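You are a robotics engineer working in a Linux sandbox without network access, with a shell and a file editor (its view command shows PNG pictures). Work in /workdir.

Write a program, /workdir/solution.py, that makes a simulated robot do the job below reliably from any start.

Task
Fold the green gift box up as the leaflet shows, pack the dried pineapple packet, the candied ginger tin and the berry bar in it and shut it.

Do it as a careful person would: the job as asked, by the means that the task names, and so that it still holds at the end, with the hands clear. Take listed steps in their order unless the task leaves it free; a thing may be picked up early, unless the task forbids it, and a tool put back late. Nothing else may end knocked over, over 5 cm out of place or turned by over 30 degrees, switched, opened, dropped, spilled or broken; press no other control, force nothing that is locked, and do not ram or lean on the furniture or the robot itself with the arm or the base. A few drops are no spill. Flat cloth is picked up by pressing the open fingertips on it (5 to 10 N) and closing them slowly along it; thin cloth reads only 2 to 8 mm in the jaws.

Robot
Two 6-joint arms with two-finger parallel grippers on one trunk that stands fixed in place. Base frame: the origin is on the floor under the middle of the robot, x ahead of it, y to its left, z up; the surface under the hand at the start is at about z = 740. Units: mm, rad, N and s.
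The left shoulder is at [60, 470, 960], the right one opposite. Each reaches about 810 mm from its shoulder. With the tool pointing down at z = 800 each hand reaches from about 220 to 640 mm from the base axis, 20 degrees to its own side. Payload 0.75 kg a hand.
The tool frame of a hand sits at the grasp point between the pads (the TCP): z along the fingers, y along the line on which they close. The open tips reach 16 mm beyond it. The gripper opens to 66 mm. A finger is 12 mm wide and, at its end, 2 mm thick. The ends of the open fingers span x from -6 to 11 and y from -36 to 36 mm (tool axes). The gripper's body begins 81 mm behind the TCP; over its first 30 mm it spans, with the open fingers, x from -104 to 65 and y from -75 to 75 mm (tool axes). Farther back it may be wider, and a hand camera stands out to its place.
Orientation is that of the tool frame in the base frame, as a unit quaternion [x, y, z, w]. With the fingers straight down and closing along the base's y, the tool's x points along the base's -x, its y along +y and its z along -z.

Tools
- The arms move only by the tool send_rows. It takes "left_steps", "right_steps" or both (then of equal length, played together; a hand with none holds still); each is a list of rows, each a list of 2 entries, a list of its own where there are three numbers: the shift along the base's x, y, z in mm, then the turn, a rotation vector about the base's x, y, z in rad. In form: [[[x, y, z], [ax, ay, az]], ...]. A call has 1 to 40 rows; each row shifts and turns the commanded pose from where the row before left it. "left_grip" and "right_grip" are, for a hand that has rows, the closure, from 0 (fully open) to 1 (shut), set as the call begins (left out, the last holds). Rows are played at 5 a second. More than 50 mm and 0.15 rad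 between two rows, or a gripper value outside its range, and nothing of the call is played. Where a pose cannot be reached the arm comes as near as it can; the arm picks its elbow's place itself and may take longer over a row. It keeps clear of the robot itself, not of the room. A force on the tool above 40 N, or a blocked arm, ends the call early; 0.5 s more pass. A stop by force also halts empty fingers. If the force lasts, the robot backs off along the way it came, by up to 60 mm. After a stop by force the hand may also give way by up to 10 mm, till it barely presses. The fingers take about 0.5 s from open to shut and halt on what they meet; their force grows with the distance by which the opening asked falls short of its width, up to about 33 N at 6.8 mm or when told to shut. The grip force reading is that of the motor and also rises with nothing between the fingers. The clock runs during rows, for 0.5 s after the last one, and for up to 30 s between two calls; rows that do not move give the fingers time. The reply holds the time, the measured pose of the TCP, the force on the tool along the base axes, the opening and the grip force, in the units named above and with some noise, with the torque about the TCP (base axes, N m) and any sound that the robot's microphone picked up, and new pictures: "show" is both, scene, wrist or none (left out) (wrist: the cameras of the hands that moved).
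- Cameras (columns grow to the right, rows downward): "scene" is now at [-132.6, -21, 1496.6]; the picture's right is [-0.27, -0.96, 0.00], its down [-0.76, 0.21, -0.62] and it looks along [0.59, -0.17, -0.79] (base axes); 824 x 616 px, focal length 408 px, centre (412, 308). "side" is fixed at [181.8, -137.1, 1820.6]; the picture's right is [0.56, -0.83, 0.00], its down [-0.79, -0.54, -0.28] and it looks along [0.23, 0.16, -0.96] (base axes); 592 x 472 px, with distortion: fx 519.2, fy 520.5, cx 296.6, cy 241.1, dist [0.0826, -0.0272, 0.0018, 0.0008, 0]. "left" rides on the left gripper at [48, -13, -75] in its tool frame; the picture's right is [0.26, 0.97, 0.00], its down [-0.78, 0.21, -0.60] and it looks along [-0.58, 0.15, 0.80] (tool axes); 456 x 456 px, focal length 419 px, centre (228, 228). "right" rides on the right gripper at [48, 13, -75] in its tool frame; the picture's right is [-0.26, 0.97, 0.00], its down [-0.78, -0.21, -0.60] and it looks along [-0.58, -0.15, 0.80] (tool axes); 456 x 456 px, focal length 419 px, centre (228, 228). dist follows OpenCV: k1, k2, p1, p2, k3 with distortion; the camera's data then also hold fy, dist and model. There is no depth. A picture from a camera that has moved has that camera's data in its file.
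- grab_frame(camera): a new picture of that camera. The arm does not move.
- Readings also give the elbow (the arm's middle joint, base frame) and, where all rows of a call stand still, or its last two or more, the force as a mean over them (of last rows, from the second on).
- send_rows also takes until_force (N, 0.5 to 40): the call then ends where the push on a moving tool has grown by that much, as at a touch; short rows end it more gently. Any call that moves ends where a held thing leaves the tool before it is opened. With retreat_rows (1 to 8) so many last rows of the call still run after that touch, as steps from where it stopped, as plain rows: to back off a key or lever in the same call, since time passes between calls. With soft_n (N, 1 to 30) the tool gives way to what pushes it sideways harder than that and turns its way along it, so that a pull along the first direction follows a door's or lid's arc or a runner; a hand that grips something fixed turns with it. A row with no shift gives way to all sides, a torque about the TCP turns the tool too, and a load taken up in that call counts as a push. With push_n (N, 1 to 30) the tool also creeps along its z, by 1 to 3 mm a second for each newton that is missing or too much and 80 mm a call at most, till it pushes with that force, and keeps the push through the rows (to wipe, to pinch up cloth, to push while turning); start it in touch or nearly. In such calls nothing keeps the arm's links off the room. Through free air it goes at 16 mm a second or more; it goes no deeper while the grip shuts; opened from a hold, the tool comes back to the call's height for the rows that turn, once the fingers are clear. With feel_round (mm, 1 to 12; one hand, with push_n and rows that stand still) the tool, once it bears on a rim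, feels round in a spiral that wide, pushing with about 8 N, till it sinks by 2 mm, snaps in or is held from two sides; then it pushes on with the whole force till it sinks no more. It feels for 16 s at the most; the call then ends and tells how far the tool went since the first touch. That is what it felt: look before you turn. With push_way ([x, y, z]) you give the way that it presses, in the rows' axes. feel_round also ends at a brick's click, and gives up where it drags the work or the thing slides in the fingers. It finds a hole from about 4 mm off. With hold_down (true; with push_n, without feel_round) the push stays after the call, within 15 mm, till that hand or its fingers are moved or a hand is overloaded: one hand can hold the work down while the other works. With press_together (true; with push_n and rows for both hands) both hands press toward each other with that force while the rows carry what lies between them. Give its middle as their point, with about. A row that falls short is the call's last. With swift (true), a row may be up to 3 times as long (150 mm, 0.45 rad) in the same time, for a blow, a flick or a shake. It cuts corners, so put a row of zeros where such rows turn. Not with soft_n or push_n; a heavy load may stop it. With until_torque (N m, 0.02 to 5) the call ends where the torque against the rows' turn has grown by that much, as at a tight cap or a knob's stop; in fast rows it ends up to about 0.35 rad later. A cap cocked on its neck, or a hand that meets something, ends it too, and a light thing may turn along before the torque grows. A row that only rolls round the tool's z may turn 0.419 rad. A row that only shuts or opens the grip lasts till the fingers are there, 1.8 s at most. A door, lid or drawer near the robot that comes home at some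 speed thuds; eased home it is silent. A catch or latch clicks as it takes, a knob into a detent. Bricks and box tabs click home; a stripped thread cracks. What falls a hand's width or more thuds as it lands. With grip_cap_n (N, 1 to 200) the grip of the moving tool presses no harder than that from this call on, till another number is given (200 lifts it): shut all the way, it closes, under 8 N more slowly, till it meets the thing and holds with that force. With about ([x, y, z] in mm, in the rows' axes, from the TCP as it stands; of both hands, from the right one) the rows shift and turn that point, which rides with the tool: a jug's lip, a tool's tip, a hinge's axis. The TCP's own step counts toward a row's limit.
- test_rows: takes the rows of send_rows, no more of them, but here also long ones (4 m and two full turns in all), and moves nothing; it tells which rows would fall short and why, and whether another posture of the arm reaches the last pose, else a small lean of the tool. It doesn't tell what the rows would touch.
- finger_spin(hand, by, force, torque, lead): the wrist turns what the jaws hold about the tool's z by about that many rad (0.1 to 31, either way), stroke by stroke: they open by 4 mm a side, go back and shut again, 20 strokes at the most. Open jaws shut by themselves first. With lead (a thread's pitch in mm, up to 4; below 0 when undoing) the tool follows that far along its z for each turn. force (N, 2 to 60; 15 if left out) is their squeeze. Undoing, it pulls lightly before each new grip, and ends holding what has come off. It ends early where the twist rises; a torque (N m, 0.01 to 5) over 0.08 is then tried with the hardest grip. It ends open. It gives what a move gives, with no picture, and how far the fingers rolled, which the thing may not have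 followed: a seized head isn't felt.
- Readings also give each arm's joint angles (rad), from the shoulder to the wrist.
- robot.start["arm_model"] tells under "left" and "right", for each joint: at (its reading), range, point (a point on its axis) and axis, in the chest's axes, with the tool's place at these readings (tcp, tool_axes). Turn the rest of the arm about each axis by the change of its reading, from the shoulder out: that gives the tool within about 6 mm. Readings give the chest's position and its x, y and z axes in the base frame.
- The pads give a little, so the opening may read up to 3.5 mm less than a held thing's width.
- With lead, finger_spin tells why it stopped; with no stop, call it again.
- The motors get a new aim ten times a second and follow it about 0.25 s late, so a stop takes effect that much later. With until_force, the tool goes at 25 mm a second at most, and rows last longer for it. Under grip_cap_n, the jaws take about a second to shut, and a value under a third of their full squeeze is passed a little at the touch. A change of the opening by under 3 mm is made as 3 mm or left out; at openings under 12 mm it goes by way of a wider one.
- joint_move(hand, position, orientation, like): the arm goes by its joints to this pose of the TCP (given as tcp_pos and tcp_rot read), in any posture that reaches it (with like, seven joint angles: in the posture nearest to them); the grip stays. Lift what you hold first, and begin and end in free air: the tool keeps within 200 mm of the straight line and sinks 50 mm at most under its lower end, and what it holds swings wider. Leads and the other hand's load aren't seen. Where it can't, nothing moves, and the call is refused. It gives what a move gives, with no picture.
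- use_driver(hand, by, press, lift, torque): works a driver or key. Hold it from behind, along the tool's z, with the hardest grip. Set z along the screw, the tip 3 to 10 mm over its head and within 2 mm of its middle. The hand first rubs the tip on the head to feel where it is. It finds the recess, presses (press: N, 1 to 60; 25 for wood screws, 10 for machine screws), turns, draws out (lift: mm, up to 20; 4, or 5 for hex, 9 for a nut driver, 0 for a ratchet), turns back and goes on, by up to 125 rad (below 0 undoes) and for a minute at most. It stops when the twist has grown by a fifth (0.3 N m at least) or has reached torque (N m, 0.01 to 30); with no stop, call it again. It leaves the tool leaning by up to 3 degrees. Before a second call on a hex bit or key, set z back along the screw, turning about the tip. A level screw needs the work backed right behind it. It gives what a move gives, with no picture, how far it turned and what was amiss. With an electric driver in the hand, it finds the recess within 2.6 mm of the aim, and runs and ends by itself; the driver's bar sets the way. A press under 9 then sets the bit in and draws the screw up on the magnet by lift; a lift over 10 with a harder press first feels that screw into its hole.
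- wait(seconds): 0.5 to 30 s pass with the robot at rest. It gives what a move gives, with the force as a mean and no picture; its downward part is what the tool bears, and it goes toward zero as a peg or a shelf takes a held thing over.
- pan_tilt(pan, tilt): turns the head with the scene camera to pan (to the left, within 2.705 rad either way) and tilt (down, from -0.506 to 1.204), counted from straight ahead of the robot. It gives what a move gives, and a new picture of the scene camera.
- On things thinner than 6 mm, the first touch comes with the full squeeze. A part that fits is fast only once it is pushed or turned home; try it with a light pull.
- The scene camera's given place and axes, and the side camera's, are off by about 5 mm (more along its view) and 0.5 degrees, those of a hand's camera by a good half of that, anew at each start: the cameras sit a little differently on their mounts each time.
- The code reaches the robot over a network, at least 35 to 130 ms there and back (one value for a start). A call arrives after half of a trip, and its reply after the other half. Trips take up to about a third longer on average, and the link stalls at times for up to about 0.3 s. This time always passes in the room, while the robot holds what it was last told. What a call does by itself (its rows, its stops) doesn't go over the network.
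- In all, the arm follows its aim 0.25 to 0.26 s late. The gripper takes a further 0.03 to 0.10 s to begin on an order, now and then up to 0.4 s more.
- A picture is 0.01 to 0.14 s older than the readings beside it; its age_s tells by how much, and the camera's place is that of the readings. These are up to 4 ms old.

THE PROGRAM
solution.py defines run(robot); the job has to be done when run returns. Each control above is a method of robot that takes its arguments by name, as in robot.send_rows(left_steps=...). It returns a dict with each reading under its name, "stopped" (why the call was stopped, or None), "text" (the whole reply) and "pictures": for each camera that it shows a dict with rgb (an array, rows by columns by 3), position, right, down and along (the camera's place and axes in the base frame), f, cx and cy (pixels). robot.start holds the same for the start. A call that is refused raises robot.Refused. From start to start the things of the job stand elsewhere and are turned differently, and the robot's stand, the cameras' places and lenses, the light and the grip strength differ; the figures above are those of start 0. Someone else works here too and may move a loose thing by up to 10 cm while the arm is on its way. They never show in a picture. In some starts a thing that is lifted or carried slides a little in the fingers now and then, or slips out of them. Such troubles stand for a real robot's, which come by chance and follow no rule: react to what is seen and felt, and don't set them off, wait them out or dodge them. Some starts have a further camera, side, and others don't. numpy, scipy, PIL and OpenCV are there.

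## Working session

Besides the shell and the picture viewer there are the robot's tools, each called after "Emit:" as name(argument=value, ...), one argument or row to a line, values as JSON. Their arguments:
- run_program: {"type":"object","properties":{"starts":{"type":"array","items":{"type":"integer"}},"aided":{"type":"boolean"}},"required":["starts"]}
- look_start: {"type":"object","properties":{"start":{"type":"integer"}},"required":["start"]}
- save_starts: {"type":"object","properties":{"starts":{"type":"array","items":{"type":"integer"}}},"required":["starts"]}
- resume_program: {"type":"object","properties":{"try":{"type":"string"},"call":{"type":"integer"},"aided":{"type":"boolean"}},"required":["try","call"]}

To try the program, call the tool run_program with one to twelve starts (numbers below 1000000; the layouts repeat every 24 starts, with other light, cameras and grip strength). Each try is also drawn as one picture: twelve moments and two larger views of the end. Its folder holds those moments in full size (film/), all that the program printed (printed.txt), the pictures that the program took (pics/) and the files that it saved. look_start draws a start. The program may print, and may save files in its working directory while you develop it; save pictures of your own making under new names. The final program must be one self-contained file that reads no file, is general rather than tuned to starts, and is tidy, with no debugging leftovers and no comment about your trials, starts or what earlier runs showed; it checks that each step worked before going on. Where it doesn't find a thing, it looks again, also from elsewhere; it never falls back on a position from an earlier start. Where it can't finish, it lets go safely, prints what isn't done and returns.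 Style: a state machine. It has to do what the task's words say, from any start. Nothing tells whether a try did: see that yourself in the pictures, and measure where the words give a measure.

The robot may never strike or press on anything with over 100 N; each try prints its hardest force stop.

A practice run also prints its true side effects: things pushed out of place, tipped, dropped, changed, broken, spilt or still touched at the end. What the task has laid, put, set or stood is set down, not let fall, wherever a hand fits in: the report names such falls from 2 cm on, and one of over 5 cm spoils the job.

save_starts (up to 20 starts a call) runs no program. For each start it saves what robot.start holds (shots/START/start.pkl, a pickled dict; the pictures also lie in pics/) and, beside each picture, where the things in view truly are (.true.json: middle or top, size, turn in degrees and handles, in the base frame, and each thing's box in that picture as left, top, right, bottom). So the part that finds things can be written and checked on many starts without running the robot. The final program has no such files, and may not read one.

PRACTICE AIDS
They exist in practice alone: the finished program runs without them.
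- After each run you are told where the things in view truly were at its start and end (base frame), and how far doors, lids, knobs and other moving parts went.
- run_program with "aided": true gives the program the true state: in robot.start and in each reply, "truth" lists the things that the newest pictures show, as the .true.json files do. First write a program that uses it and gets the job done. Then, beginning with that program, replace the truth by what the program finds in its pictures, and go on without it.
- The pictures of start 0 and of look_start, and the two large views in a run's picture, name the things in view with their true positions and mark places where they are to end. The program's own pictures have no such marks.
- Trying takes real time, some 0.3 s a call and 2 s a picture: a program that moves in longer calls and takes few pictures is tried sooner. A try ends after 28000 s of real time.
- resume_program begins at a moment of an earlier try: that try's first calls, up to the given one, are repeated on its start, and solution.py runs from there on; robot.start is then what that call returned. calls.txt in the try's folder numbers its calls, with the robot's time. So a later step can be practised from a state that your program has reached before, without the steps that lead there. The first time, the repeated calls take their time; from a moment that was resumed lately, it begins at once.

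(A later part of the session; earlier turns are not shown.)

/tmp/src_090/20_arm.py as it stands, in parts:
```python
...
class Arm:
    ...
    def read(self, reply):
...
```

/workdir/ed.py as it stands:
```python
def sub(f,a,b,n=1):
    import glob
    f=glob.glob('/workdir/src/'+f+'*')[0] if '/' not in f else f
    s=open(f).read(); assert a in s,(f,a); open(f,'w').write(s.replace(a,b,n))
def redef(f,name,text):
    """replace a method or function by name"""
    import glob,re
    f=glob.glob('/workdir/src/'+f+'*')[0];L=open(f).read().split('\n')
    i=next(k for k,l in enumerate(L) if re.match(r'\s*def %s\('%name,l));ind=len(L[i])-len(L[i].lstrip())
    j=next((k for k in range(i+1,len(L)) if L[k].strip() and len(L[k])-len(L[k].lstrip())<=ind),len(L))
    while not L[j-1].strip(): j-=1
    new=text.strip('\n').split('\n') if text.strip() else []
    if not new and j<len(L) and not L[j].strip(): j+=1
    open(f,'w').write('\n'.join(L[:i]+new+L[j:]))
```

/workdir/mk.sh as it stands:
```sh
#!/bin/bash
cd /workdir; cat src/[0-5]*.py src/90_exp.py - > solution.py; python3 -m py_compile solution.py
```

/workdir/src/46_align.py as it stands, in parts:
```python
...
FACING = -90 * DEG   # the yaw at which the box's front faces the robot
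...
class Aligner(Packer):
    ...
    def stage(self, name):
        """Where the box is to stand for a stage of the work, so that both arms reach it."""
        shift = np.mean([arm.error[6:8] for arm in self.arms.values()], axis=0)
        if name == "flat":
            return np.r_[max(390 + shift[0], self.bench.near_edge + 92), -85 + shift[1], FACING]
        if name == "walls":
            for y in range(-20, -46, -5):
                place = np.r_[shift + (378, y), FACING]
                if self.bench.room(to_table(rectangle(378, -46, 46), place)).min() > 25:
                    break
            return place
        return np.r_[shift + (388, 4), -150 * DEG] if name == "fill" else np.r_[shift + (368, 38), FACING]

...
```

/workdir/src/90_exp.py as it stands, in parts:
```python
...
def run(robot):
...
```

```bash
cd /workdir && python3 - <<'E'
exec(open('/workdir/ed.py').read())
sub('46_align','np.r_[shift + (368, 38), FACING]','np.r_[shift + (364, 28), FACING]')
E
cat sum.py | head -50; cat dryall.sh; ./mk.sh <<'E'
def exp(s): s.max_fails=8;s.run()
E
python3 - <<'E'
used=set(list(range(24))+[25,26,28,29,30,31,32,34,35,36,37,38,39,40,41,43,44,45,46,47,52,53,56,70,124,225,326,427,528,629,730,831,932,1033,1134,1235,1336,1437,1538,1639,1740,1841,1942,2043])
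for L in range(24): print(L,[n for n in range(L,200,24) if n not in used][:4])
E
```

```text
# summary of runs: python3 sum.py prefix
import sys,glob,re,collections
for D in sorted(glob.glob('/workdir/runs/%s*'%sys.argv[1]),key=lambda d:int(d.split('start')[1])):
    try: L=open(D+'/out.txt').read().split('\n')
    except: print(D,'no out');continue
    st=[' '.join(l.split()[1:-2]) for l in L if l.startswith('STEP')];c=collections.Counter(st)
    rep={k:v for k,v in c.items() if (v>1 and k not in('drag_blank',) and not k.startswith('calib')) or k.startswith(('press_','reseat','fetch','drag_good','free'))}
    k=int(D.split('start')[1]);P=open(D+'/printed.txt').read().strip().split('\n')
    print('==',D.split('/')[-1],'L%d'%(k%24),'drags',c['drag_blank'],'parks',sum(l.startswith('park') for l in L),rep,L[-2],'|',P[-1][:8])
    for l,n in collections.Counter(l.split(': ',1)[-1][:110] for l in P if l.startswith('Trouble')).items(): print('     ',n,l)
    for l in L:
        if l.startswith('BUG') or l.startswith('ABORT') and 'Keyb' not in l: print('     ',l[:300])
#!/bin/bash
cd /workdir; A=(${@:-$(seq 0 23)}); n=${#A[@]}
OMP_NUM_THREADS=1 python3 dry.py -m ${A[@]:0:n/2} > /tmp/d1.txt 2>&1 &
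OMP_NUM_THREADS=1 python3 dry.py -m ${A[@]:n/2} > /tmp/d2.txt 2>&1; wait; cat /tmp/d1.txt /tmp/d2.txt | cut -c1-220
0 [24, 48, 72, 96]
1 [49, 73, 97, 121]
2 [50, 74, 98, 122]
3 [27, 51, 75, 99]
4 [76, 100, 148, 172]
5 [77, 101, 125, 149]
6 [54, 78, 102, 126]
7 [55, 79, 103, 127]
8 [80, 104, 128, 152]
9 [33, 57, 81, 105]
10 [58, 82, 106, 130]
11 [59, 83, 107, 131]
12 [60, 84, 108, 132]
13 [61, 85, 109, 133]
14 [62, 86, 110, 134]
15 [63, 87, 111, 135]
16 [64, 88, 112, 136]
17 [65, 89, 113, 137]
18 [42, 66, 90, 114]
19 [67, 91, 115, 139]
20 [68, 92, 116, 140]
21 [69, 93, 117, 141]
22 [94, 118, 142, 166]
23 [71, 95, 119, 143]
```

Emit:
run_program(
  starts=[49,27,76,77,63,64,68,94,24,50,54,55],
  aided=true,
)

```text
start 49: the program ran to its end; ended at 2040 s after 789 calls; force stops 0; side effects: none; picture: runs/091_start49/film.png
truly, at the start (base frame, mm): green gift box middle [383.0, -311.0, 741.0], turned -135.0 degrees; dried pineapple packet middle [336.0, 113.0, 753.0], turned 71.0 degrees; green gift box inside top [386.0, -314.0, 742.0], turned -135.0 degrees; candied ginger tin middle [601.0, 30.0, 753.0], turned -96.0 degrees; berry bar middle [275.0, -17.0, 750.0], turned 93.0 degrees; green gift box back wall middle [437.0, -365.0, 741.0], turned to -0.0 degrees (shut 90.0, open 0.0); green gift box lid middle [490.0, -417.0, 741.0], turned to -0.0 degrees (shut 90.0, open 0.0); green gift box left back ear middle [510.0, -288.0, 741.0], turned to 0.0 degrees (shut 90.0, open 0.0); green gift box left lid wing middle [559.0, -350.0, 741.0], turned to 0.0 degrees (shut 90.0, open 0.0); green gift box left outer wall middle [461.0, -232.0, 741.0], turned to -0.0 degrees (shut 90.0, open 0.0); green gift box right back ear middle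 [362.0, -438.0, 741.0], turned to 0.0 degrees (shut 90.0, open 0.0); green gift box tuck flap middle [541.0, -468.0, 741.0], turned to 0.0 degrees (shut 90.0, open 0.0); green gift box right lid wing middle [424.0, -486.0, 741.0], turned to 0.0 degrees (shut 90.0, open 0.0); green gift box left wall top middle [480.0, -213.0, 741.0], turned to 0.0 degrees (shut 90.0, open 0.0); green gift box right outer wall middle [305.0, -390.0, 741.0], turned to -0.0 degrees (shut 90.0, open 0.0); green gift box left inner wall middle [499.0, -194.0, 741.0], turned to 0.0 degrees (shut 90.0, open 0.0)
truly, at the end (base frame, mm): green gift box middle [366.0, 37.0, 741.0], turned -89.0 degrees; dried pineapple packet middle [365.0, 31.0, 755.0], turned 91.0 degrees; green gift box inside top [370.0, 37.0, 742.0], turned -89.0 degrees; candied ginger tin middle [367.0, -13.0, 755.0], turned -169.0 degrees; berry bar middle [367.0, 77.0, 752.0], turned -89.0 degrees; chard marker middle [365.0, 225.0, 775.0], turned -90.0 degrees; level float middle [275.0, 265.0, 781.0], turned -90.0 degrees; kale marker middle [415.0, 225.0, 775.0], turned -90.0 degrees; green gift box left wall top middle [365.0, 121.0, 791.0], turned to 91.4 degrees (shut 90.0, open 0.0); filler cap middle [280.0, 190.0, 749.0], turned -90.0 degrees; lamp post middle [531.0, 252.0, 835.0], turned -90.0 degrees; basil marker middle [465.0, 225.0, 775.0], turned -90.0 degrees; lamp post middle [531.0, 198.0, 835.0], turned -90.0 degrees; green gift box left front ear middle [336.0, 120.0, 765.0], turned to 89.4 degrees (shut 90.0, open 0.0); green gift box left outer wall middle [365.0, 123.0, 766.0], turned to 89.5 degrees (shut 90.0, open 0.0); green gift box left lid wing middle [365.0, 115.0, 771.0], turned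 to 88.8 degrees (shut 90.0, open 0.0)
truly, parts that move: green gift box back wall turns from 90 (shut) to 0 (open) degrees: -0 at the start, -3.3 to 141.9 on the way, 90.9 at the end; green gift box lid turns from 90 (shut) to 0 (open) degrees: -0 at the start, -81.9 to 91.5 on the way, 91.5 at the end; green gift box left back ear turns from 90 (shut) to 0 (open) degrees: 0 at the start, -8.7 to 151.4 on the way, 89.4 at the end; green gift box left lid wing turns from 90 (shut) to 0 (open) degrees: 0 at the start, -0.8 to 146.5 on the way, 88.8 at the end; green gift box left outer wall turns from 90 (shut) to 0 (open) degrees: -0 at the start, -0.8 to 90.4 on the way, 89.5 at the end; green gift box right back ear turns from 90 (shut) to 0 (open) degrees: 0 at the start, -8.7 to 152.4 on the way, 89.4 at the end; green gift box tuck flap turns from 90 (shut) to 0 (open) degrees: 0 at the start, -21.6 to 124.5 on the way, 88 at the end; green gift box right lid wing turns from 90 (shut) to 0 (open) degrees: 0 at the start, 0 to 149.6 on the way, 88.8 at the end
Trouble while trying to align: a move fell short: stopped in row 5 (left hand): the held thing left the tool; the commanded pose is now the measured one
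Done: the box is folded, packed and shut

start 27: the program ran to its end; ended at 1720 s after 706 calls; force stops 0; side effects: none; picture: runs/091_start27/film.png
truly, at the start (base frame, mm): green gift box middle [401.0, -45.0, 741.0], turned -129.0 degrees; dried pineapple packet middle [550.0, 142.0, 753.0], turned -151.0 degrees; green gift box inside top [404.0, -48.0, 742.0], turned -129.0 degrees; candied ginger tin middle [442.0, 285.0, 753.0], turned 7.0 degrees; berry bar middle [624.0, 274.0, 750.0], turned -106.0 degrees; lamp post middle [581.0, 348.0, 835.0], turned -90.0 degrees; chard marker middle [415.0, 375.0, 775.0], turned -90.0 degrees; kale marker middle [465.0, 375.0, 775.0], turned -90.0 degrees; lamp post middle [581.0, 402.0, 835.0], turned -90.0 degrees; basil marker middle [515.0, 375.0, 775.0], turned -90.0 degrees; green gift box right outer wall middle [331.0, -131.0, 741.0], turned to -0.0 degrees (shut 90.0, open 0.0); green gift box right front ear middle [277.0, -79.0, 741.0], turned to -0.0 degrees (shut 90.0, open 0.0); green gift box right wall top middle [313.0, -152.0, 741.0], turned to -0.0 degrees (shut 90.0, open 0.0); filler cap middle [330.0, 340.0, 749.0], turned -90.0 degrees; green gift box front wall middle [343.0, 3.0, 741.0], turned to 0.0 degrees (shut 90.0, open 0.0); parts holder middle [500.0, 375.0, 758.0], turned -90.0 degrees
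truly, at the end (base frame, mm): green gift box middle [360.0, 36.0, 741.0], turned -91.0 degrees; dried pineapple packet middle [357.0, 34.0, 755.0], turned 86.0 degrees; green gift box inside top [364.0, 36.0, 742.0], turned -91.0 degrees; candied ginger tin middle [360.0, -11.0, 755.0], turned -144.0 degrees; berry bar middle [364.0, 80.0, 752.0], turned -94.0 degrees; green gift box left wall top middle [361.0, 120.0, 791.0], turned to 93.3 degrees (shut 90.0, open 0.0); filler cap middle [330.0, 340.0, 749.0], turned -90.0 degrees; chard marker middle [415.0, 375.0, 775.0], turned -90.0 degrees; green gift box left front ear middle [331.0, 120.0, 765.0], turned to 89.4 degrees (shut 90.0, open 0.0); green gift box left outer wall middle [361.0, 122.0, 766.0], turned to 89.5 degrees (shut 90.0, open 0.0); green gift box left lid wing middle [360.0, 114.0, 771.0], turned to 88.8 degrees (shut 90.0, open 0.0); green gift box left inner wall middle [361.0, 117.0, 766.0], turned to 85.9 degrees (shut 90.0, open 0.0); level float middle [325.0, 415.0, 781.0], turned -90.0 degrees; green gift box left back ear middle [389.0, 120.0, 764.0], turned to 89.5 degrees (shut 90.0, open 0.0); kale marker middle [465.0, 375.0, 775.0], turned -90.0 degrees; green gift box lid middle [359.0, 36.0, 789.0], turned to 90.9 degrees (shut 90.0, open 0.0)
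truly, parts that move: green gift box right outer wall turns from 90 (shut) to 0 (open) degrees: -0 at the start, -0.7 to 90.5 on the way, 89.5 at the end; green gift box right front ear turns from 90 (shut) to 0 (open) degrees: -0 at the start, -20.7 to 152.6 on the way, 89.4 at the end; green gift box right wall top turns from 90 (shut) to 0 (open) degrees: -0 at the start, -0.7 to 103.1 on the way, 96.1 at the end; green gift box front wall turns from 90 (shut) to 0 (open) degrees: 0 at the start, 0 to 150.2 on the way, 89 at the end; green gift box right inner wall turns from 90 (shut) to 0 (open) degrees: -0 at the start, -0.1 to 94.9 on the way, 83.1 at the end; green gift box right back ear turns from 90 (shut) to 0 (open) degrees: 0 at the start, -11.7 to 151.9 on the way, 89.5 at the end; green gift box back wall turns from 90 (shut) to 0 (open) degrees: -0 at the start, -3.3 to 143.4 on the way, 91.5 at the end; green gift box right lid wing turns from 90 (shut) to 0 (open) degrees: 0 at the start, 0 to 146.7 on the way, 88.7 at the end
Trouble while trying to pack the goods: the left hand finds no free way to [609. 281. 789.]
Done: the box is folded, packed and shut

start 76: the program ran to its end; ended at 1751 s after 723 calls; force stops 0; side effects: none; picture: runs/091_start76/film.png
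truly, at the start (base frame, mm): green gift box middle [433.0, -92.0, 741.0], turned 109.0 degrees; dried pineapple packet middle [260.0, 214.0, 753.0], turned -127.0 degrees; green gift box inside top [429.0, -93.0, 742.0], turned 109.0 degrees; candied ginger tin middle [285.0, 102.0, 753.0], turned -44.0 degrees; berry bar middle [529.0, 95.0, 750.0], turned 135.0 degrees; green gift box lid middle [290.0, -140.0, 741.0], turned to -0.0 degrees (shut 90.0, open 0.0); green gift box back wall middle [360.0, -116.0, 741.0], turned to -0.0 degrees (shut 90.0, open 0.0); green gift box left lid wing middle [319.0, -231.0, 741.0], turned to 0.0 degrees (shut 90.0, open 0.0); green gift box left back ear middle [396.0, -215.0, 741.0], turned to 0.0 degrees (shut 90.0, open 0.0); green gift box tuck flap middle [222.0, -163.0, 741.0], turned to -0.0 degrees (shut 90.0, open 0.0); green gift box right lid wing middle [257.0, -50.0, 741.0], turned to 0.0 degrees (shut 90.0, open 0.0); green gift box right back ear middle [328.0, -16.0, 741.0], turned to 0.0 degrees (shut 90.0, open 0.0); green gift box left outer wall middle [468.0, -197.0, 741.0], turned to -0.0 degrees (shut 90.0, open 0.0); green gift box right outer wall middle [397.0, 13.0, 741.0], turned to -0.0 degrees (shut 90.0, open 0.0); green gift box left wall top middle [477.0, -223.0, 741.0], turned to -0.0 degrees (shut 90.0, open 0.0); green gift box right wall top middle [388.0, 39.0, 741.0], turned to -0.0 degrees (shut 90.0, open 0.0)
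truly, at the end (base frame, mm): green gift box middle [364.0, 33.0, 741.0], turned -91.0 degrees; dried pineapple packet middle [364.0, 28.0, 755.0], turned -92.0 degrees; green gift box inside top [368.0, 33.0, 742.0], turned -91.0 degrees; candied ginger tin middle [361.0, -15.0, 755.0], turned -133.0 degrees; berry bar middle [358.0, 72.0, 752.0], turned 89.0 degrees; chard marker middle [365.0, 325.0, 775.0], turned -90.0 degrees; filler cap middle [280.0, 290.0, 749.0], turned -90.0 degrees; kale marker middle [415.0, 325.0, 775.0], turned -90.0 degrees; level float middle [275.0, 365.0, 781.0], turned -90.0 degrees; green gift box left wall top middle [366.0, 117.0, 791.0], turned to 90.4 degrees (shut 90.0, open 0.0); lamp post middle [531.0, 298.0, 835.0], turned -90.0 degrees; basil marker middle [465.0, 325.0, 775.0], turned -90.0 degrees; green gift box left front ear middle [336.0, 118.0, 765.0], turned to 89.4 degrees (shut 90.0, open 0.0); green gift box left outer wall middle [366.0, 120.0, 766.0], turned to 89.5 degrees (shut 90.0, open 0.0); lamp post middle [531.0, 352.0, 835.0], turned -90.0 degrees; green gift box left lid wing middle [364.0, 111.0, 771.0], turned to 88.8 degrees (shut 90.0, open 0.0)
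truly, parts that move: green gift box lid turns from 90 (shut) to 0 (open) degrees: -0 at the start, -87.4 to 91 on the way, 91 at the end; green gift box back wall turns from 90 (shut) to 0 (open) degrees: -0 at the start, -3.6 to 146.1 on the way, 91.3 at the end; green gift box left lid wing turns from 90 (shut) to 0 (open) degrees: 0 at the start, -4 to 148.3 on the way, 88.8 at the end; green gift box left back ear turns from 90 (shut) to 0 (open) degrees: 0 at the start, -19.9 to 151.7 on the way, 89.4 at the end; green gift box tuck flap turns from 90 (shut) to 0 (open) degrees: -0 at the start, -21.5 to 124.1 on the way, 88.5 at the end; green gift box right lid wing turns from 90 (shut) to 0 (open) degrees: 0 at the start, 0 to 147.4 on the way, 88.7 at the end; green gift box right back ear turns from 90 (shut) to 0 (open) degrees: 0 at the start, -19.9 to 152.6 on the way, 89.5 at the end; green gift box left outer wall turns from 90 (shut) to 0 (open) degrees: -0 at the start, -4 to 90.4 on the way, 89.5 at the end
Done: the box is folded, packed and shut

start 77: the program ran to its end; ended at 1706 s after 687 calls; force stops 0; side effects: none; picture: runs/091_start77/film.png
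truly, at the start (base frame, mm): green gift box middle [361.0, -3.0, 741.0], turned -119.0 degrees; dried pineapple packet middle [524.0, 235.0, 753.0], turned -118.0 degrees; green gift box inside top [364.0, -5.0, 742.0], turned -119.0 degrees; candied ginger tin middle [405.0, 254.0, 753.0], turned -177.0 degrees; berry bar middle [605.0, 304.0, 750.0], turned 3.0 degrees; lamp post middle [531.0, 348.0, 835.0], turned -90.0 degrees; chard marker middle [365.0, 375.0, 775.0], turned -90.0 degrees; kale marker middle [415.0, 375.0, 775.0], turned -90.0 degrees; green gift box right outer wall middle [307.0, -100.0, 741.0], turned to -0.0 degrees (shut 90.0, open 0.0); green gift box back wall middle [427.0, -40.0, 741.0], turned to -0.0 degrees (shut 90.0, open 0.0); green gift box right back ear middle [375.0, -131.0, 741.0], turned to 0.0 degrees (shut 90.0, open 0.0); lamp post middle [531.0, 402.0, 835.0], turned -90.0 degrees; basil marker middle [465.0, 375.0, 775.0], turned -90.0 degrees; green gift box right wall top middle [294.0, -124.0, 741.0], turned to -0.0 degrees (shut 90.0, open 0.0); green gift box front wall middle [294.0, 33.0, 741.0], turned to 0.0 degrees (shut 90.0, open 0.0); green gift box right front ear middle [245.0, -60.0, 741.0], turned to -0.0 degrees (shut 90.0, open 0.0)
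truly, at the end (base frame, mm): green gift box middle [362.0, 25.0, 741.0], turned -92.0 degrees; dried pineapple packet middle [364.0, 22.0, 755.0], turned -91.0 degrees; green gift box inside top [366.0, 25.0, 742.0], turned -92.0 degrees; candied ginger tin middle [360.0, -22.0, 755.0], turned 93.0 degrees; berry bar middle [366.0, 71.0, 752.0], turned -92.0 degrees; chard marker middle [365.0, 375.0, 775.0], turned -90.0 degrees; filler cap middle [280.0, 340.0, 749.0], turned -90.0 degrees; kale marker middle [415.0, 375.0, 775.0], turned -90.0 degrees; green gift box left wall top middle [364.0, 109.0, 791.0], turned to 93.1 degrees (shut 90.0, open 0.0); lamp post middle [531.0, 348.0, 835.0], turned -90.0 degrees; level float middle [275.0, 415.0, 781.0], turned -90.0 degrees; green gift box left front ear middle [335.0, 110.0, 765.0], turned to 89.4 degrees (shut 90.0, open 0.0); basil marker middle [465.0, 375.0, 775.0], turned -90.0 degrees; green gift box left outer wall middle [364.0, 111.0, 766.0], turned to 89.5 degrees (shut 90.0, open 0.0); green gift box left lid wing middle [363.0, 103.0, 771.0], turned to 88.8 degrees (shut 90.0, open 0.0); green gift box left inner wall middle [364.0, 106.0, 766.0], turned to 86.1 degrees (shut 90.0, open 0.0)
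truly, parts that move: green gift box right outer wall turns from 90 (shut) to 0 (open) degrees: -0 at the start, -2.6 to 90.6 on the way, 89.5 at the end; green gift box back wall turns from 90 (shut) to 0 (open) degrees: -0 at the start, -3.5 to 145.3 on the way, 91.3 at the end; green gift box right back ear turns from 90 (shut) to 0 (open) degrees: 0 at the start, -17.4 to 151.3 on the way, 89.5 at the end; green gift box right wall top turns from 90 (shut) to 0 (open) degrees: -0 at the start, -0.6 to 103.6 on the way, 95.8 at the end; green gift box front wall turns from 90 (shut) to 0 (open) degrees: 0 at the start, 0 to 150.1 on the way, 89.2 at the end; green gift box right front ear turns from 90 (shut) to 0 (open) degrees: -0 at the start, -20.9 to 151.9 on the way, 89.4 at the end; green gift box right inner wall turns from 90 (shut) to 0 (open) degrees: -0 at the start, -0 to 95.8 on the way, 84.2 at the end; green gift box lid turns from 90 (shut) to 0 (open) degrees: -0 at the start, -84 to 91 on the way, 91 at the end
Done: the box is folded, packed and shut

start 63: the program ran to its end; ended at 1830 s after 713 calls; force stops 0; side effects: none; picture: runs/091_start63/film.png
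truly, at the start (base frame, mm): green gift box middle [383.0, -134.0, 741.0], turned -56.0 degrees; dried pineapple packet middle [418.0, 172.0, 753.0], turned -156.0 degrees; green gift box inside top [386.0, -131.0, 742.0], turned -56.0 degrees; candied ginger tin middle [321.0, 162.0, 753.0], turned -87.0 degrees; berry bar middle [572.0, 108.0, 750.0], turned -29.0 degrees; green gift box front wall middle [320.0, -175.0, 741.0], turned to 0.0 degrees (shut 90.0, open 0.0); green gift box left front ear middle [263.0, -87.0, 741.0], turned to -0.0 degrees (shut 90.0, open 0.0); green gift box left outer wall middle [322.0, -41.0, 741.0], turned to -0.0 degrees (shut 90.0, open 0.0); green gift box left wall top middle [306.0, -18.0, 741.0], turned to -0.0 degrees (shut 90.0, open 0.0); green gift box back wall middle [446.0, -91.0, 741.0], turned to -0.0 degrees (shut 90.0, open 0.0); green gift box right front ear middle [379.0, -262.0, 741.0], turned to -0.0 degrees (shut 90.0, open 0.0); green gift box left inner wall middle [292.0, 4.0, 741.0], turned to -0.0 degrees (shut 90.0, open 0.0); green gift box right outer wall middle [444.0, -226.0, 741.0], turned to -0.0 degrees (shut 90.0, open 0.0); green gift box left back ear middle [387.0, -5.0, 741.0], turned to 0.0 degrees (shut 90.0, open 0.0); green gift box right wall top middle [459.0, -249.0, 741.0], turned to -0.0 degrees (shut 90.0, open 0.0); green gift box right back ear middle [503.0, -180.0, 741.0], turned to 0.0 degrees (shut 90.0, open 0.0)
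truly, at the end (base frame, mm): green gift box middle [372.0, 38.0, 741.0], turned -96.0 degrees; dried pineapple packet middle [373.0, 35.0, 755.0], turned 84.0 degrees; green gift box inside top [376.0, 37.0, 742.0], turned -96.0 degrees; berry bar middle [376.0, 78.0, 752.0], turned 83.0 degrees; filler cap middle [330.0, 290.0, 749.0], turned -90.0 degrees; chard marker middle [415.0, 325.0, 775.0], turned -90.0 degrees; level float middle [325.0, 365.0, 781.0], turned -90.0 degrees; green gift box left wall top middle [381.0, 121.0, 791.0], turned to 92.3 degrees (shut 90.0, open 0.0); kale marker middle [465.0, 325.0, 775.0], turned -90.0 degrees; green gift box left front ear middle [352.0, 124.0, 765.0], turned to 89.4 degrees (shut 90.0, open 0.0); green gift box left outer wall middle [381.0, 123.0, 766.0], turned to 89.5 degrees (shut 90.0, open 0.0); green gift box left lid wing middle [379.0, 115.0, 771.0], turned to 88.8 degrees (shut 90.0, open 0.0); green gift box left inner wall middle [381.0, 118.0, 767.0], turned to 86.8 degrees (shut 90.0, open 0.0); green gift box left back ear middle [409.0, 118.0, 764.0], turned to 89.4 degrees (shut 90.0, open 0.0); basil marker middle [515.0, 325.0, 775.0], turned -90.0 degrees; lamp post middle [581.0, 298.0, 835.0], turned -90.0 degrees
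truly, parts that move: green gift box front wall turns from 90 (shut) to 0 (open) degrees: 0 at the start, 0 to 150.1 on the way, 89.1 at the end; green gift box left front ear turns from 90 (shut) to 0 (open) degrees: -0 at the start, -20.8 to 152.2 on the way, 89.4 at the end; green gift box left outer wall turns from 90 (shut) to 0 (open) degrees: -0 at the start, -0.2 to 90.4 on the way, 89.5 at the end; green gift box left wall top turns from 90 (shut) to 0 (open) degrees: -0 at the start, -1 to 100.8 on the way, 92.3 at the end; green gift box back wall turns from 90 (shut) to 0 (open) degrees: -0 at the start, -3.2 to 142.6 on the way, 91.4 at the end; green gift box right front ear turns from 90 (shut) to 0 (open) degrees: -0 at the start, -20.8 to 149.7 on the way, 89.4 at the end; green gift box left inner wall turns from 90 (shut) to 0 (open) degrees: -0 at the start, -0 to 108.3 on the way, 86.8 at the end; green gift box right outer wall turns from 90 (shut) to 0 (open) degrees: -0 at the start, -1 to 90.5 on the way, 89.5 at the end
Done: the box is folded, packed and shut

start 64: the program ran to its end; ended at 1952 s after 778 calls; force stops 0; side effects: none; picture: runs/091_start64/film.png
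truly, at the start (base frame, mm): green gift box middle [403.0, -293.0, 741.0], turned -156.0 degrees; dried pineapple packet middle [581.0, -33.0, 753.0], turned 158.0 degrees; green gift box inside top [405.0, -297.0, 742.0], turned -156.0 degrees; candied ginger tin middle [366.0, -77.0, 753.0], turned 151.0 degrees; berry bar middle [503.0, 96.0, 750.0], turned 172.0 degrees; green gift box back wall middle [434.0, -363.0, 741.0], turned to -0.0 degrees (shut 90.0, open 0.0); green gift box lid middle [465.0, -431.0, 741.0], turned to -0.0 degrees (shut 90.0, open 0.0); green gift box right back ear middle [337.0, -404.0, 741.0], turned to 0.0 degrees (shut 90.0, open 0.0); green gift box left back ear middle [530.0, -318.0, 741.0], turned to 0.0 degrees (shut 90.0, open 0.0); green gift box right outer wall middle [302.0, -339.0, 741.0], turned to -0.0 degrees (shut 90.0, open 0.0); green gift box right lid wing middle [378.0, -472.0, 741.0], turned to 0.0 degrees (shut 90.0, open 0.0); green gift box left outer wall middle [504.0, -248.0, 741.0], turned to -0.0 degrees (shut 90.0, open 0.0); green gift box left lid wing middle [553.0, -393.0, 741.0], turned to 0.0 degrees (shut 90.0, open 0.0); green gift box front wall middle [372.0, -224.0, 741.0], turned to 0.0 degrees (shut 90.0, open 0.0); green gift box right wall top middle [277.0, -350.0, 741.0], turned to -0.0 degrees (shut 90.0, open 0.0); green gift box left wall top middle [529.0, -237.0, 741.0], turned to -0.0 degrees (shut 90.0, open 0.0)
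truly, at the end (base frame, mm): green gift box middle [364.0, 29.0, 741.0], turned -90.0 degrees; dried pineapple packet middle [364.0, 26.0, 755.0], turned 91.0 degrees; candied ginger tin middle [365.0, -18.0, 755.0], turned -5.0 degrees; berry bar middle [365.0, 72.0, 752.0], turned 90.0 degrees; level float middle [325.0, 265.0, 781.0], turned -90.0 degrees; chard marker middle [415.0, 225.0, 775.0], turned -90.0 degrees; filler cap middle [330.0, 190.0, 749.0], turned -90.0 degrees; green gift box left wall top middle [364.0, 113.0, 791.0], turned to 89.1 degrees (shut 90.0, open 0.0); kale marker middle [465.0, 225.0, 775.0], turned -90.0 degrees; green gift box left front ear middle [335.0, 113.0, 765.0], turned to 89.4 degrees (shut 90.0, open 0.0); green gift box left outer wall middle [364.0, 115.0, 766.0], turned to 89.4 degrees (shut 90.0, open 0.0); green gift box left lid wing middle [364.0, 107.0, 771.0], turned to 88.8 degrees (shut 90.0, open 0.0); green gift box left inner wall middle [364.0, 110.0, 767.0], turned to 90.1 degrees (shut 90.0, open 0.0); green gift box left back ear middle [393.0, 112.0, 764.0], turned to 89.4 degrees (shut 90.0, open 0.0); basil marker middle [515.0, 225.0, 775.0], turned -90.0 degrees; lamp post middle [581.0, 252.0, 835.0], turned -90.0 degrees
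truly, parts that move: green gift box back wall turns from 90 (shut) to 0 (open) degrees: -0 at the start, -3.2 to 145.3 on the way, 90.9 at the end; green gift box lid turns from 90 (shut) to 0 (open) degrees: -0 at the start, -86 to 91.5 on the way, 91.4 at the end; green gift box right back ear turns from 90 (shut) to 0 (open) degrees: 0 at the start, -17.5 to 153.4 on the way, 89.4 at the end; green gift box left back ear turns from 90 (shut) to 0 (open) degrees: 0 at the start, -17.5 to 150.7 on the way, 89.4 at the end; green gift box right outer wall turns from 90 (shut) to 0 (open) degrees: -0 at the start, -0.9 to 90.5 on the way, 89.5 at the end; green gift box right lid wing turns from 90 (shut) to 0 (open) degrees: 0 at the start, 0 to 148.2 on the way, 88.7 at the end; green gift box left outer wall turns from 90 (shut) to 0 (open) degrees: -0 at the start, -0.4 to 90.5 on the way, 89.4 at the end; green gift box left lid wing turns from 90 (shut) to 0 (open) degrees: 0 at the start, -2.7 to 148 on the way, 88.8 at the end
Trouble while trying to align: a move fell short: stopped in row 5 (left hand): the held thing left the tool; the commanded pose is now the measured one
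Done: the box is folded, packed and shut

start 68: the program ran to its end; ended at 1611 s after 667 calls; force stops 0; side effects: none; picture: runs/091_start68/film.png
truly, at the start (base frame, mm): green gift box middle [336.0, -126.0, 741.0], turned -93.0 degrees; dried pineapple packet middle [341.0, 231.0, 753.0], turned -126.0 degrees; green gift box inside top [340.0, -126.0, 742.0], turned -93.0 degrees; candied ginger tin middle [494.0, 229.0, 753.0], turned 179.0 degrees; berry bar middle [639.0, 116.0, 750.0], turned 141.0 degrees; green gift box left front ear middle [268.0, -17.0, 741.0], turned to -0.0 degrees (shut 90.0, open 0.0); green gift box front wall middle [261.0, -122.0, 741.0], turned to -0.0 degrees (shut 90.0, open 0.0); green gift box left outer wall middle [342.0, -15.0, 741.0], turned to -0.0 degrees (shut 90.0, open 0.0); green gift box left wall top middle [344.0, 12.0, 741.0], turned to -0.0 degrees (shut 90.0, open 0.0); green gift box left inner wall middle [345.0, 38.0, 741.0], turned to 0.0 degrees (shut 90.0, open 0.0); green gift box left back ear middle [416.0, -25.0, 741.0], turned to 0.0 degrees (shut 90.0, open 0.0); green gift box back wall middle [412.0, -130.0, 741.0], turned to -0.0 degrees (shut 90.0, open 0.0); green gift box right front ear middle [256.0, -227.0, 741.0], turned to -0.0 degrees (shut 90.0, open 0.0); filler cap middle [330.0, 340.0, 749.0], turned -90.0 degrees; green gift box right outer wall middle [330.0, -237.0, 741.0], turned to -0.0 degrees (shut 90.0, open 0.0); chard marker middle [415.0, 375.0, 775.0], turned -90.0 degrees
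truly, at the end (base frame, mm): green gift box middle [369.0, 34.0, 741.0], turned -92.0 degrees; dried pineapple packet middle [371.0, 28.0, 755.0], turned 87.0 degrees; green gift box inside top [373.0, 34.0, 742.0], turned -92.0 degrees; candied ginger tin middle [372.0, -12.0, 755.0], turned 88.0 degrees; berry bar middle [371.0, 70.0, 752.0], turned 90.0 degrees; filler cap middle [330.0, 340.0, 749.0], turned -90.0 degrees; chard marker middle [415.0, 375.0, 775.0], turned -90.0 degrees; green gift box left wall top middle [372.0, 118.0, 791.0], turned to 91.0 degrees (shut 90.0, open 0.0); level float middle [325.0, 415.0, 781.0], turned -90.0 degrees; green gift box left front ear middle [343.0, 119.0, 765.0], turned to 89.4 degrees (shut 90.0, open 0.0); green gift box left outer wall middle [372.0, 120.0, 766.0], turned to 89.5 degrees (shut 90.0, open 0.0); green gift box left lid wing middle [372.0, 112.0, 771.0], turned to 88.8 degrees (shut 90.0, open 0.0); kale marker middle [465.0, 375.0, 775.0], turned -90.0 degrees; green gift box left inner wall middle [372.0, 115.0, 767.0], turned to 88.2 degrees (shut 90.0, open 0.0); green gift box left back ear middle [401.0, 117.0, 764.0], turned to 89.4 degrees (shut 90.0, open 0.0); green gift box right wall top middle [367.0, -50.0, 791.0], turned to 95.5 degrees (shut 90.0, open 0.0)
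truly, parts that move: green gift box left front ear turns from 90 (shut) to 0 (open) degrees: -0 at the start, -22 to 150.9 on the way, 89.4 at the end; green gift box front wall turns from 90 (shut) to 0 (open) degrees: -0 at the start, -0 to 150.6 on the way, 89.3 at the end; green gift box left outer wall turns from 90 (shut) to 0 (open) degrees: -0 at the start, -0.7 to 90.5 on the way, 89.5 at the end; green gift box left wall top turns from 90 (shut) to 0 (open) degrees: -0 at the start, -0.4 to 103.3 on the way, 91 at the end; green gift box left inner wall turns from 90 (shut) to 0 (open) degrees: 0 at the start, 0 to 108.8 on the way, 88.2 at the end; green gift box left back ear turns from 90 (shut) to 0 (open) degrees: 0 at the start, -11.4 to 152.4 on the way, 89.4 at the end; green gift box back wall turns from 90 (shut) to 0 (open) degrees: -0 at the start, -3.2 to 143.2 on the way, 90.9 at the end; green gift box right front ear turns from 90 (shut) to 0 (open) degrees: -0 at the start, -22 to 150.8 on the way, 89.4 at the end
Done: the box is folded, packed and shut

start 94: the program ran to its end; ended at 1651 s after 647 calls; force stops 0; side effects: candied ginger tin was let fall 3 cm into its place; picture: runs/091_start94/film.png
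truly, at the start (base frame, mm): green gift box middle [460.0, -219.0, 741.0], turned -178.0 degrees; dried pineapple packet middle [384.0, -49.0, 753.0], turned -11.0 degrees; green gift box inside top [461.0, -223.0, 742.0], turned -178.0 degrees; candied ginger tin middle [518.0, 109.0, 753.0], turned -97.0 degrees; berry bar middle [612.0, 119.0, 750.0], turned -179.0 degrees; green gift box lid middle [466.0, -369.0, 741.0], turned to -0.0 degrees (shut 90.0, open 0.0); green gift box back wall middle [463.0, -295.0, 741.0], turned to -0.0 degrees (shut 90.0, open 0.0); green gift box left lid wing middle [561.0, -368.0, 741.0], turned to 0.0 degrees (shut 90.0, open 0.0); green gift box tuck flap middle [468.0, -441.0, 741.0], turned to -0.0 degrees (shut 90.0, open 0.0); green gift box right lid wing middle [370.0, -374.0, 741.0], turned to 0.0 degrees (shut 90.0, open 0.0); green gift box left back ear middle [568.0, -289.0, 741.0], turned to 0.0 degrees (shut 90.0, open 0.0); green gift box right back ear middle [358.0, -297.0, 741.0], turned to 0.0 degrees (shut 90.0, open 0.0); green gift box left outer wall middle [571.0, -215.0, 741.0], turned to -0.0 degrees (shut 90.0, open 0.0); green gift box right outer wall middle [350.0, -222.0, 741.0], turned to -0.0 degrees (shut 90.0, open 0.0); green gift box left wall top middle [599.0, -214.0, 741.0], turned to -0.0 degrees (shut 90.0, open 0.0); green gift box right wall top middle [322.0, -223.0, 741.0], turned to -0.0 degrees (shut 90.0, open 0.0)
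truly, at the end (base frame, mm): green gift box middle [389.0, 3.0, 741.0], turned -150.0 degrees; dried pineapple packet middle [387.0, 2.0, 755.0], turned 30.0 degrees; green gift box inside top [391.0, -1.0, 742.0], turned -150.0 degrees; candied ginger tin middle [518.0, 110.0, 762.0], turned -123.0 degrees; berry bar middle [612.0, 119.0, 750.0], turned -179.0 degrees; garden deck middle [395.0, 500.0, 751.0], turned -90.0 degrees; grow lamp middle [500.0, 500.0, 754.0], turned -90.0 degrees; net cup middle [505.0, 740.0, 765.0], turned -90.0 degrees; garden tank middle [610.0, 500.0, 775.0], turned -90.0 degrees; green gift box right lid wing middle [362.0, -129.0, 813.0], turned to 52.5 degrees (shut 90.0, open 0.0); green gift box tuck flap middle [475.0, -146.0, 810.0], turned to 0.4 degrees (shut 90.0, open 0.0); level float middle [375.0, 265.0, 781.0], turned -90.0 degrees; green gift box lid middle [439.0, -85.0, 799.0], turned to -80.6 degrees (shut 90.0, open 0.0); green gift box right wall top middle [316.0, -39.0, 791.0], turned to 89.8 degrees (shut 90.0, open 0.0); green gift box right back ear middle [331.0, -64.0, 765.0], turned to 89.4 degrees (shut 90.0, open 0.0); green gift box right outer wall middle [314.0, -40.0, 766.0], turned to 89.4 degrees (shut 90.0, open 0.0)
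truly, parts that move: green gift box lid turns from 90 (shut) to 0 (open) degrees: -0 at the start, -82.2 to 11.5 on the way, -80.6 at the end; green gift box back wall turns from 90 (shut) to 0 (open) degrees: -0 at the start, -3.2 to 140.7 on the way, 89.4 at the end; green gift box left lid wing turns from 90 (shut) to 0 (open) degrees: 0 at the start, 0 to 0.4 on the way, 0.1 at the end; green gift box tuck flap turns from 90 (shut) to 0 (open) degrees: -0 at the start, -0 to 0.5 on the way, 0.4 at the end; green gift box right lid wing turns from 90 (shut) to 0 (open) degrees: 0 at the start, 0 to 124.4 on the way, 52.5 at the end; green gift box left back ear turns from 90 (shut) to 0 (open) degrees: 0 at the start, -6.2 to 152.2 on the way, 89.4 at the end; green gift box right back ear turns from 90 (shut) to 0 (open) degrees: 0 at the start, -6.2 to 151.7 on the way, 89.4 at the end; green gift box left outer wall turns from 90 (shut) to 0 (open) degrees: -0 at the start, -2 to 90.5 on the way, 89.4 at the end
Trouble while trying to pack the goods: a move fell short: stopped in row 5 (left hand): the held thing left the tool; the commanded pose is now the measured one
Trouble while trying to pack the goods: the ginger tin is not where it was
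Trouble while trying to pack the goods: the ginger tin is not in the jaws

start 24: the program ran to its end; ended at 1834 s after 725 calls; force stops 0; side effects: none; picture: runs/091_start24/film.png
truly, at the start (base frame, mm): green gift box middle [401.0, -179.0, 741.0], turned 171.0 degrees; dried pineapple packet middle [274.0, 81.0, 753.0], turned 158.0 degrees; green gift box inside top [400.0, -183.0, 742.0], turned 171.0 degrees; candied ginger tin middle [413.0, 166.0, 753.0], turned -12.0 degrees; berry bar middle [552.0, 23.0, 750.0], turned 62.0 degrees; green gift box back wall middle [389.0, -254.0, 741.0], turned to -0.0 degrees (shut 90.0, open 0.0); green gift box right outer wall middle [291.0, -161.0, 741.0], turned to -0.0 degrees (shut 90.0, open 0.0); green gift box front wall middle [413.0, -104.0, 741.0], turned to 0.0 degrees (shut 90.0, open 0.0); green gift box right back ear middle [285.0, -235.0, 741.0], turned to 0.0 degrees (shut 90.0, open 0.0); green gift box right wall top middle [264.0, -156.0, 741.0], turned to -0.0 degrees (shut 90.0, open 0.0); green gift box right front ear middle [309.0, -88.0, 741.0], turned to -0.0 degrees (shut 90.0, open 0.0); green gift box lid middle [376.0, -328.0, 741.0], turned to -0.0 degrees (shut 90.0, open 0.0); green gift box left outer wall middle [510.0, -197.0, 741.0], turned to -0.0 degrees (shut 90.0, open 0.0); green gift box right inner wall middle [238.0, -152.0, 741.0], turned to -0.0 degrees (shut 90.0, open 0.0); green gift box left back ear middle [493.0, -269.0, 741.0], turned to 0.0 degrees (shut 90.0, open 0.0); green gift box right lid wing middle [282.0, -314.0, 741.0], turned to 0.0 degrees (shut 90.0, open 0.0)
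truly, at the end (base frame, mm): green gift box middle [363.0, 30.0, 741.0], turned -91.0 degrees; dried pineapple packet middle [364.0, 26.0, 755.0], turned 88.0 degrees; green gift box inside top [367.0, 29.0, 742.0], turned -91.0 degrees; candied ginger tin middle [363.0, -17.0, 755.0], turned 136.0 degrees; berry bar middle [364.0, 73.0, 752.0], turned -91.0 degrees; chard marker middle [365.0, 275.0, 775.0], turned -90.0 degrees; kale marker middle [415.0, 275.0, 775.0], turned -90.0 degrees; level float middle [275.0, 315.0, 781.0], turned -90.0 degrees; filler cap middle [280.0, 240.0, 749.0], turned -90.0 degrees; green gift box left wall top middle [365.0, 113.0, 791.0], turned to 92.1 degrees (shut 90.0, open 0.0); basil marker middle [465.0, 275.0, 775.0], turned -90.0 degrees; lamp post middle [531.0, 248.0, 835.0], turned -90.0 degrees; lamp post middle [531.0, 302.0, 835.0], turned -90.0 degrees; green gift box left front ear middle [335.0, 114.0, 765.0], turned to 89.4 degrees (shut 90.0, open 0.0); green gift box left outer wall middle [365.0, 116.0, 766.0], turned to 89.5 degrees (shut 90.0, open 0.0); green gift box left lid wing middle [364.0, 107.0, 771.0], turned to 88.8 degrees (shut 90.0, open 0.0)
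truly, parts that move: green gift box back wall turns from 90 (shut) to 0 (open) degrees: -0 at the start, -3.3 to 145.7 on the way, 91.3 at the end; green gift box right outer wall turns from 90 (shut) to 0 (open) degrees: -0 at the start, -2.1 to 90.5 on the way, 89.5 at the end; green gift box front wall turns from 90 (shut) to 0 (open) degrees: 0 at the start, -0.1 to 150.4 on the way, 89.2 at the end; green gift box right back ear turns from 90 (shut) to 0 (open) degrees: 0 at the start, -18.6 to 152 on the way, 89.5 at the end; green gift box right wall top turns from 90 (shut) to 0 (open) degrees: -0 at the start, -0.6 to 102.9 on the way, 95.9 at the end; green gift box right front ear turns from 90 (shut) to 0 (open) degrees: -0 at the start, -21.6 to 151.2 on the way, 89.4 at the end; green gift box lid turns from 90 (shut) to 0 (open) degrees: -0 at the start, -86.2 to 91 on the way, 91 at the end; green gift box left outer wall turns from 90 (shut) to 0 (open) degrees: -0 at the start, -2.3 to 90 on the way, 89.5 at the end
Done: the box is folded, packed and shut

start 50: the program ran to its end; ended at 1597 s after 659 calls; force stops 0; side effects: none; picture: runs/091_start50/film.png
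truly, at the start (base frame, mm): green gift box middle [346.0, -117.0, 741.0], turned -50.0 degrees; dried pineapple packet middle [583.0, 198.0, 753.0], turned 57.0 degrees; green gift box inside top [349.0, -115.0, 742.0], turned -50.0 degrees; candied ginger tin middle [258.0, 305.0, 753.0], turned -146.0 degrees; berry bar middle [475.0, 267.0, 750.0], turned -52.0 degrees; lamp post middle [531.0, 398.0, 835.0], turned -90.0 degrees; green gift box back wall middle [404.0, -68.0, 741.0], turned to -0.0 degrees (shut 90.0, open 0.0); green gift box front wall middle [288.0, -166.0, 741.0], turned to 0.0 degrees (shut 90.0, open 0.0); green gift box left outer wall middle [274.0, -32.0, 741.0], turned to -0.0 degrees (shut 90.0, open 0.0); green gift box left back ear middle [335.0, 11.0, 741.0], turned to 0.0 degrees (shut 90.0, open 0.0); kale marker middle [415.0, 425.0, 775.0], turned -90.0 degrees; green gift box left front ear middle [221.0, -84.0, 741.0], turned to -0.0 degrees (shut 90.0, open 0.0); chard marker middle [365.0, 425.0, 775.0], turned -90.0 degrees; green gift box left wall top middle [257.0, -11.0, 741.0], turned to -0.0 degrees (shut 90.0, open 0.0); lamp post middle [531.0, 452.0, 835.0], turned -90.0 degrees; green gift box right outer wall middle [417.0, -202.0, 741.0], turned to -0.0 degrees (shut 90.0, open 0.0)
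truly, at the end (base frame, mm): green gift box middle [365.0, 27.0, 741.0], turned -91.0 degrees; dried pineapple packet middle [365.0, 23.0, 755.0], turned 92.0 degrees; green gift box inside top [369.0, 27.0, 742.0], turned -91.0 degrees; candied ginger tin middle [366.0, -19.0, 755.0], turned 123.0 degrees; berry bar middle [365.0, 69.0, 752.0], turned -90.0 degrees; green gift box left wall top middle [366.0, 111.0, 791.0], turned to 92.5 degrees (shut 90.0, open 0.0); vent cap middle [420.0, -375.0, 750.0], turned -90.0 degrees; filler cap middle [280.0, 390.0, 749.0], turned -90.0 degrees; green gift box left front ear middle [337.0, 111.0, 765.0], turned to 89.4 degrees (shut 90.0, open 0.0); chard marker middle [365.0, 425.0, 775.0], turned -90.0 degrees; green gift box left outer wall middle [367.0, 113.0, 766.0], turned to 89.5 degrees (shut 90.0, open 0.0); green gift box left lid wing middle [366.0, 105.0, 771.0], turned to 88.8 degrees (shut 90.0, open 0.0); green gift box left inner wall middle [366.0, 108.0, 766.0], turned to 86.7 degrees (shut 90.0, open 0.0); green gift box left back ear middle [395.0, 110.0, 764.0], turned to 89.4 degrees (shut 90.0, open 0.0); kale marker middle [415.0, 425.0, 775.0], turned -90.0 degrees; lamp post middle [531.0, 398.0, 835.0], turned -90.0 degrees
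truly, parts that move: green gift box back wall turns from 90 (shut) to 0 (open) degrees: -0 at the start, -3.3 to 143.2 on the way, 90.9 at the end; green gift box front wall turns from 90 (shut) to 0 (open) degrees: 0 at the start, 0 to 150.7 on the way, 89.3 at the end; green gift box left outer wall turns from 90 (shut) to 0 (open) degrees: -0 at the start, -1.4 to 90.5 on the way, 89.5 at the end; green gift box left back ear turns from 90 (shut) to 0 (open) degrees: 0 at the start, -11.4 to 151.6 on the way, 89.4 at the end; green gift box left front ear turns from 90 (shut) to 0 (open) degrees: -0 at the start, -22.4 to 150.9 on the way, 89.4 at the end; green gift box left wall top turns from 90 (shut) to 0 (open) degrees: -0 at the start, -0.5 to 103.2 on the way, 92.5 at the end; green gift box right outer wall turns from 90 (shut) to 0 (open) degrees: -0 at the start, -1.5 to 90.5 on the way, 89.5 at the end; green gift box right back ear turns from 90 (shut) to 0 (open) degrees: 0 at the start, -11.4 to 152.7 on the way, 89.4 at the end
Done: the box is folded, packed and shut

start 54: the program ran to its end; ended at 1881 s after 751 calls; force stops 0; side effects: none; picture: runs/091_start54/film.png
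truly, at the start (base frame, mm): green gift box middle [455.0, -132.0, 741.0], turned 133.0 degrees; dried pineapple packet middle [357.0, 119.0, 753.0], turned -177.0 degrees; green gift box inside top [452.0, -135.0, 742.0], turned 133.0 degrees; candied ginger tin middle [534.0, 16.0, 753.0], turned -109.0 degrees; berry bar middle [268.0, 44.0, 750.0], turned -133.0 degrees; green gift box back wall middle [399.0, -185.0, 741.0], turned to -0.0 degrees (shut 90.0, open 0.0); green gift box lid middle [345.0, -236.0, 741.0], turned to -0.0 degrees (shut 90.0, open 0.0); green gift box right back ear middle [328.0, -107.0, 741.0], turned to 0.0 degrees (shut 90.0, open 0.0); green gift box right lid wing middle [278.0, -168.0, 741.0], turned to 0.0 degrees (shut 90.0, open 0.0); green gift box left lid wing middle [409.0, -307.0, 741.0], turned to 0.0 degrees (shut 90.0, open 0.0); green gift box left back ear middle [473.0, -260.0, 741.0], turned to 0.0 degrees (shut 90.0, open 0.0); green gift box tuck flap middle [293.0, -285.0, 741.0], turned to -0.0 degrees (shut 90.0, open 0.0); green gift box right outer wall middle [378.0, -52.0, 741.0], turned to -0.0 degrees (shut 90.0, open 0.0); chard marker middle [365.0, 275.0, 775.0], turned -90.0 degrees; filler cap middle [280.0, 240.0, 749.0], turned -90.0 degrees; green gift box left outer wall middle [531.0, -213.0, 741.0], turned to -0.0 degrees (shut 90.0, open 0.0)
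truly, at the end (base frame, mm): green gift box middle [362.0, 41.0, 741.0], turned -91.0 degrees; dried pineapple packet middle [361.0, 32.0, 755.0], turned 90.0 degrees; green gift box inside top [366.0, 41.0, 742.0], turned -91.0 degrees; candied ginger tin middle [363.0, -11.0, 755.0], turned -138.0 degrees; berry bar middle [365.0, 78.0, 752.0], turned -90.0 degrees; chard marker middle [365.0, 275.0, 775.0], turned -90.0 degrees; kale marker middle [415.0, 275.0, 775.0], turned -90.0 degrees; filler cap middle [280.0, 240.0, 749.0], turned -90.0 degrees; level float middle [275.0, 315.0, 781.0], turned -90.0 degrees; green gift box left wall top middle [363.0, 125.0, 791.0], turned to 89.9 degrees (shut 90.0, open 0.0); basil marker middle [465.0, 275.0, 775.0], turned -90.0 degrees; lamp post middle [531.0, 248.0, 835.0], turned -90.0 degrees; lamp post middle [531.0, 302.0, 835.0], turned -90.0 degrees; green gift box left front ear middle [334.0, 125.0, 765.0], turned to 89.4 degrees (shut 90.0, open 0.0); green gift box left outer wall middle [363.0, 127.0, 766.0], turned to 89.5 degrees (shut 90.0, open 0.0); green gift box left lid wing middle [362.0, 119.0, 771.0], turned to 88.8 degrees (shut 90.0, open 0.0)
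truly, parts that move: green gift box back wall turns from 90 (shut) to 0 (open) degrees: -0 at the start, -3.2 to 145.1 on the way, 90.9 at the end; green gift box lid turns from 90 (shut) to 0 (open) degrees: -0 at the start, -85.8 to 91.5 on the way, 91.5 at the end; green gift box right back ear turns from 90 (shut) to 0 (open) degrees: 0 at the start, -16.4 to 152.9 on the way, 89.4 at the end; green gift box right lid wing turns from 90 (shut) to 0 (open) degrees: 0 at the start, 0 to 148.6 on the way, 88.8 at the end; green gift box left lid wing turns from 90 (shut) to 0 (open) degrees: 0 at the start, -1.6 to 146.2 on the way, 88.8 at the end; green gift box left back ear turns from 90 (shut) to 0 (open) degrees: 0 at the start, -16.4 to 152.2 on the way, 89.4 at the end; green gift box tuck flap turns from 90 (shut) to 0 (open) degrees: -0 at the start, -21.5 to 125.4 on the way, 88 at the end; green gift box right outer wall turns from 90 (shut) to 0 (open) degrees: -0 at the start, -2 to 90.5 on the way, 89.5 at the end
Done: the box is folded, packed and shut

start 55: the program ran to its end; ended at 1606 s after 666 calls; force stops 0; side effects: none; picture: runs/091_start55/film.png
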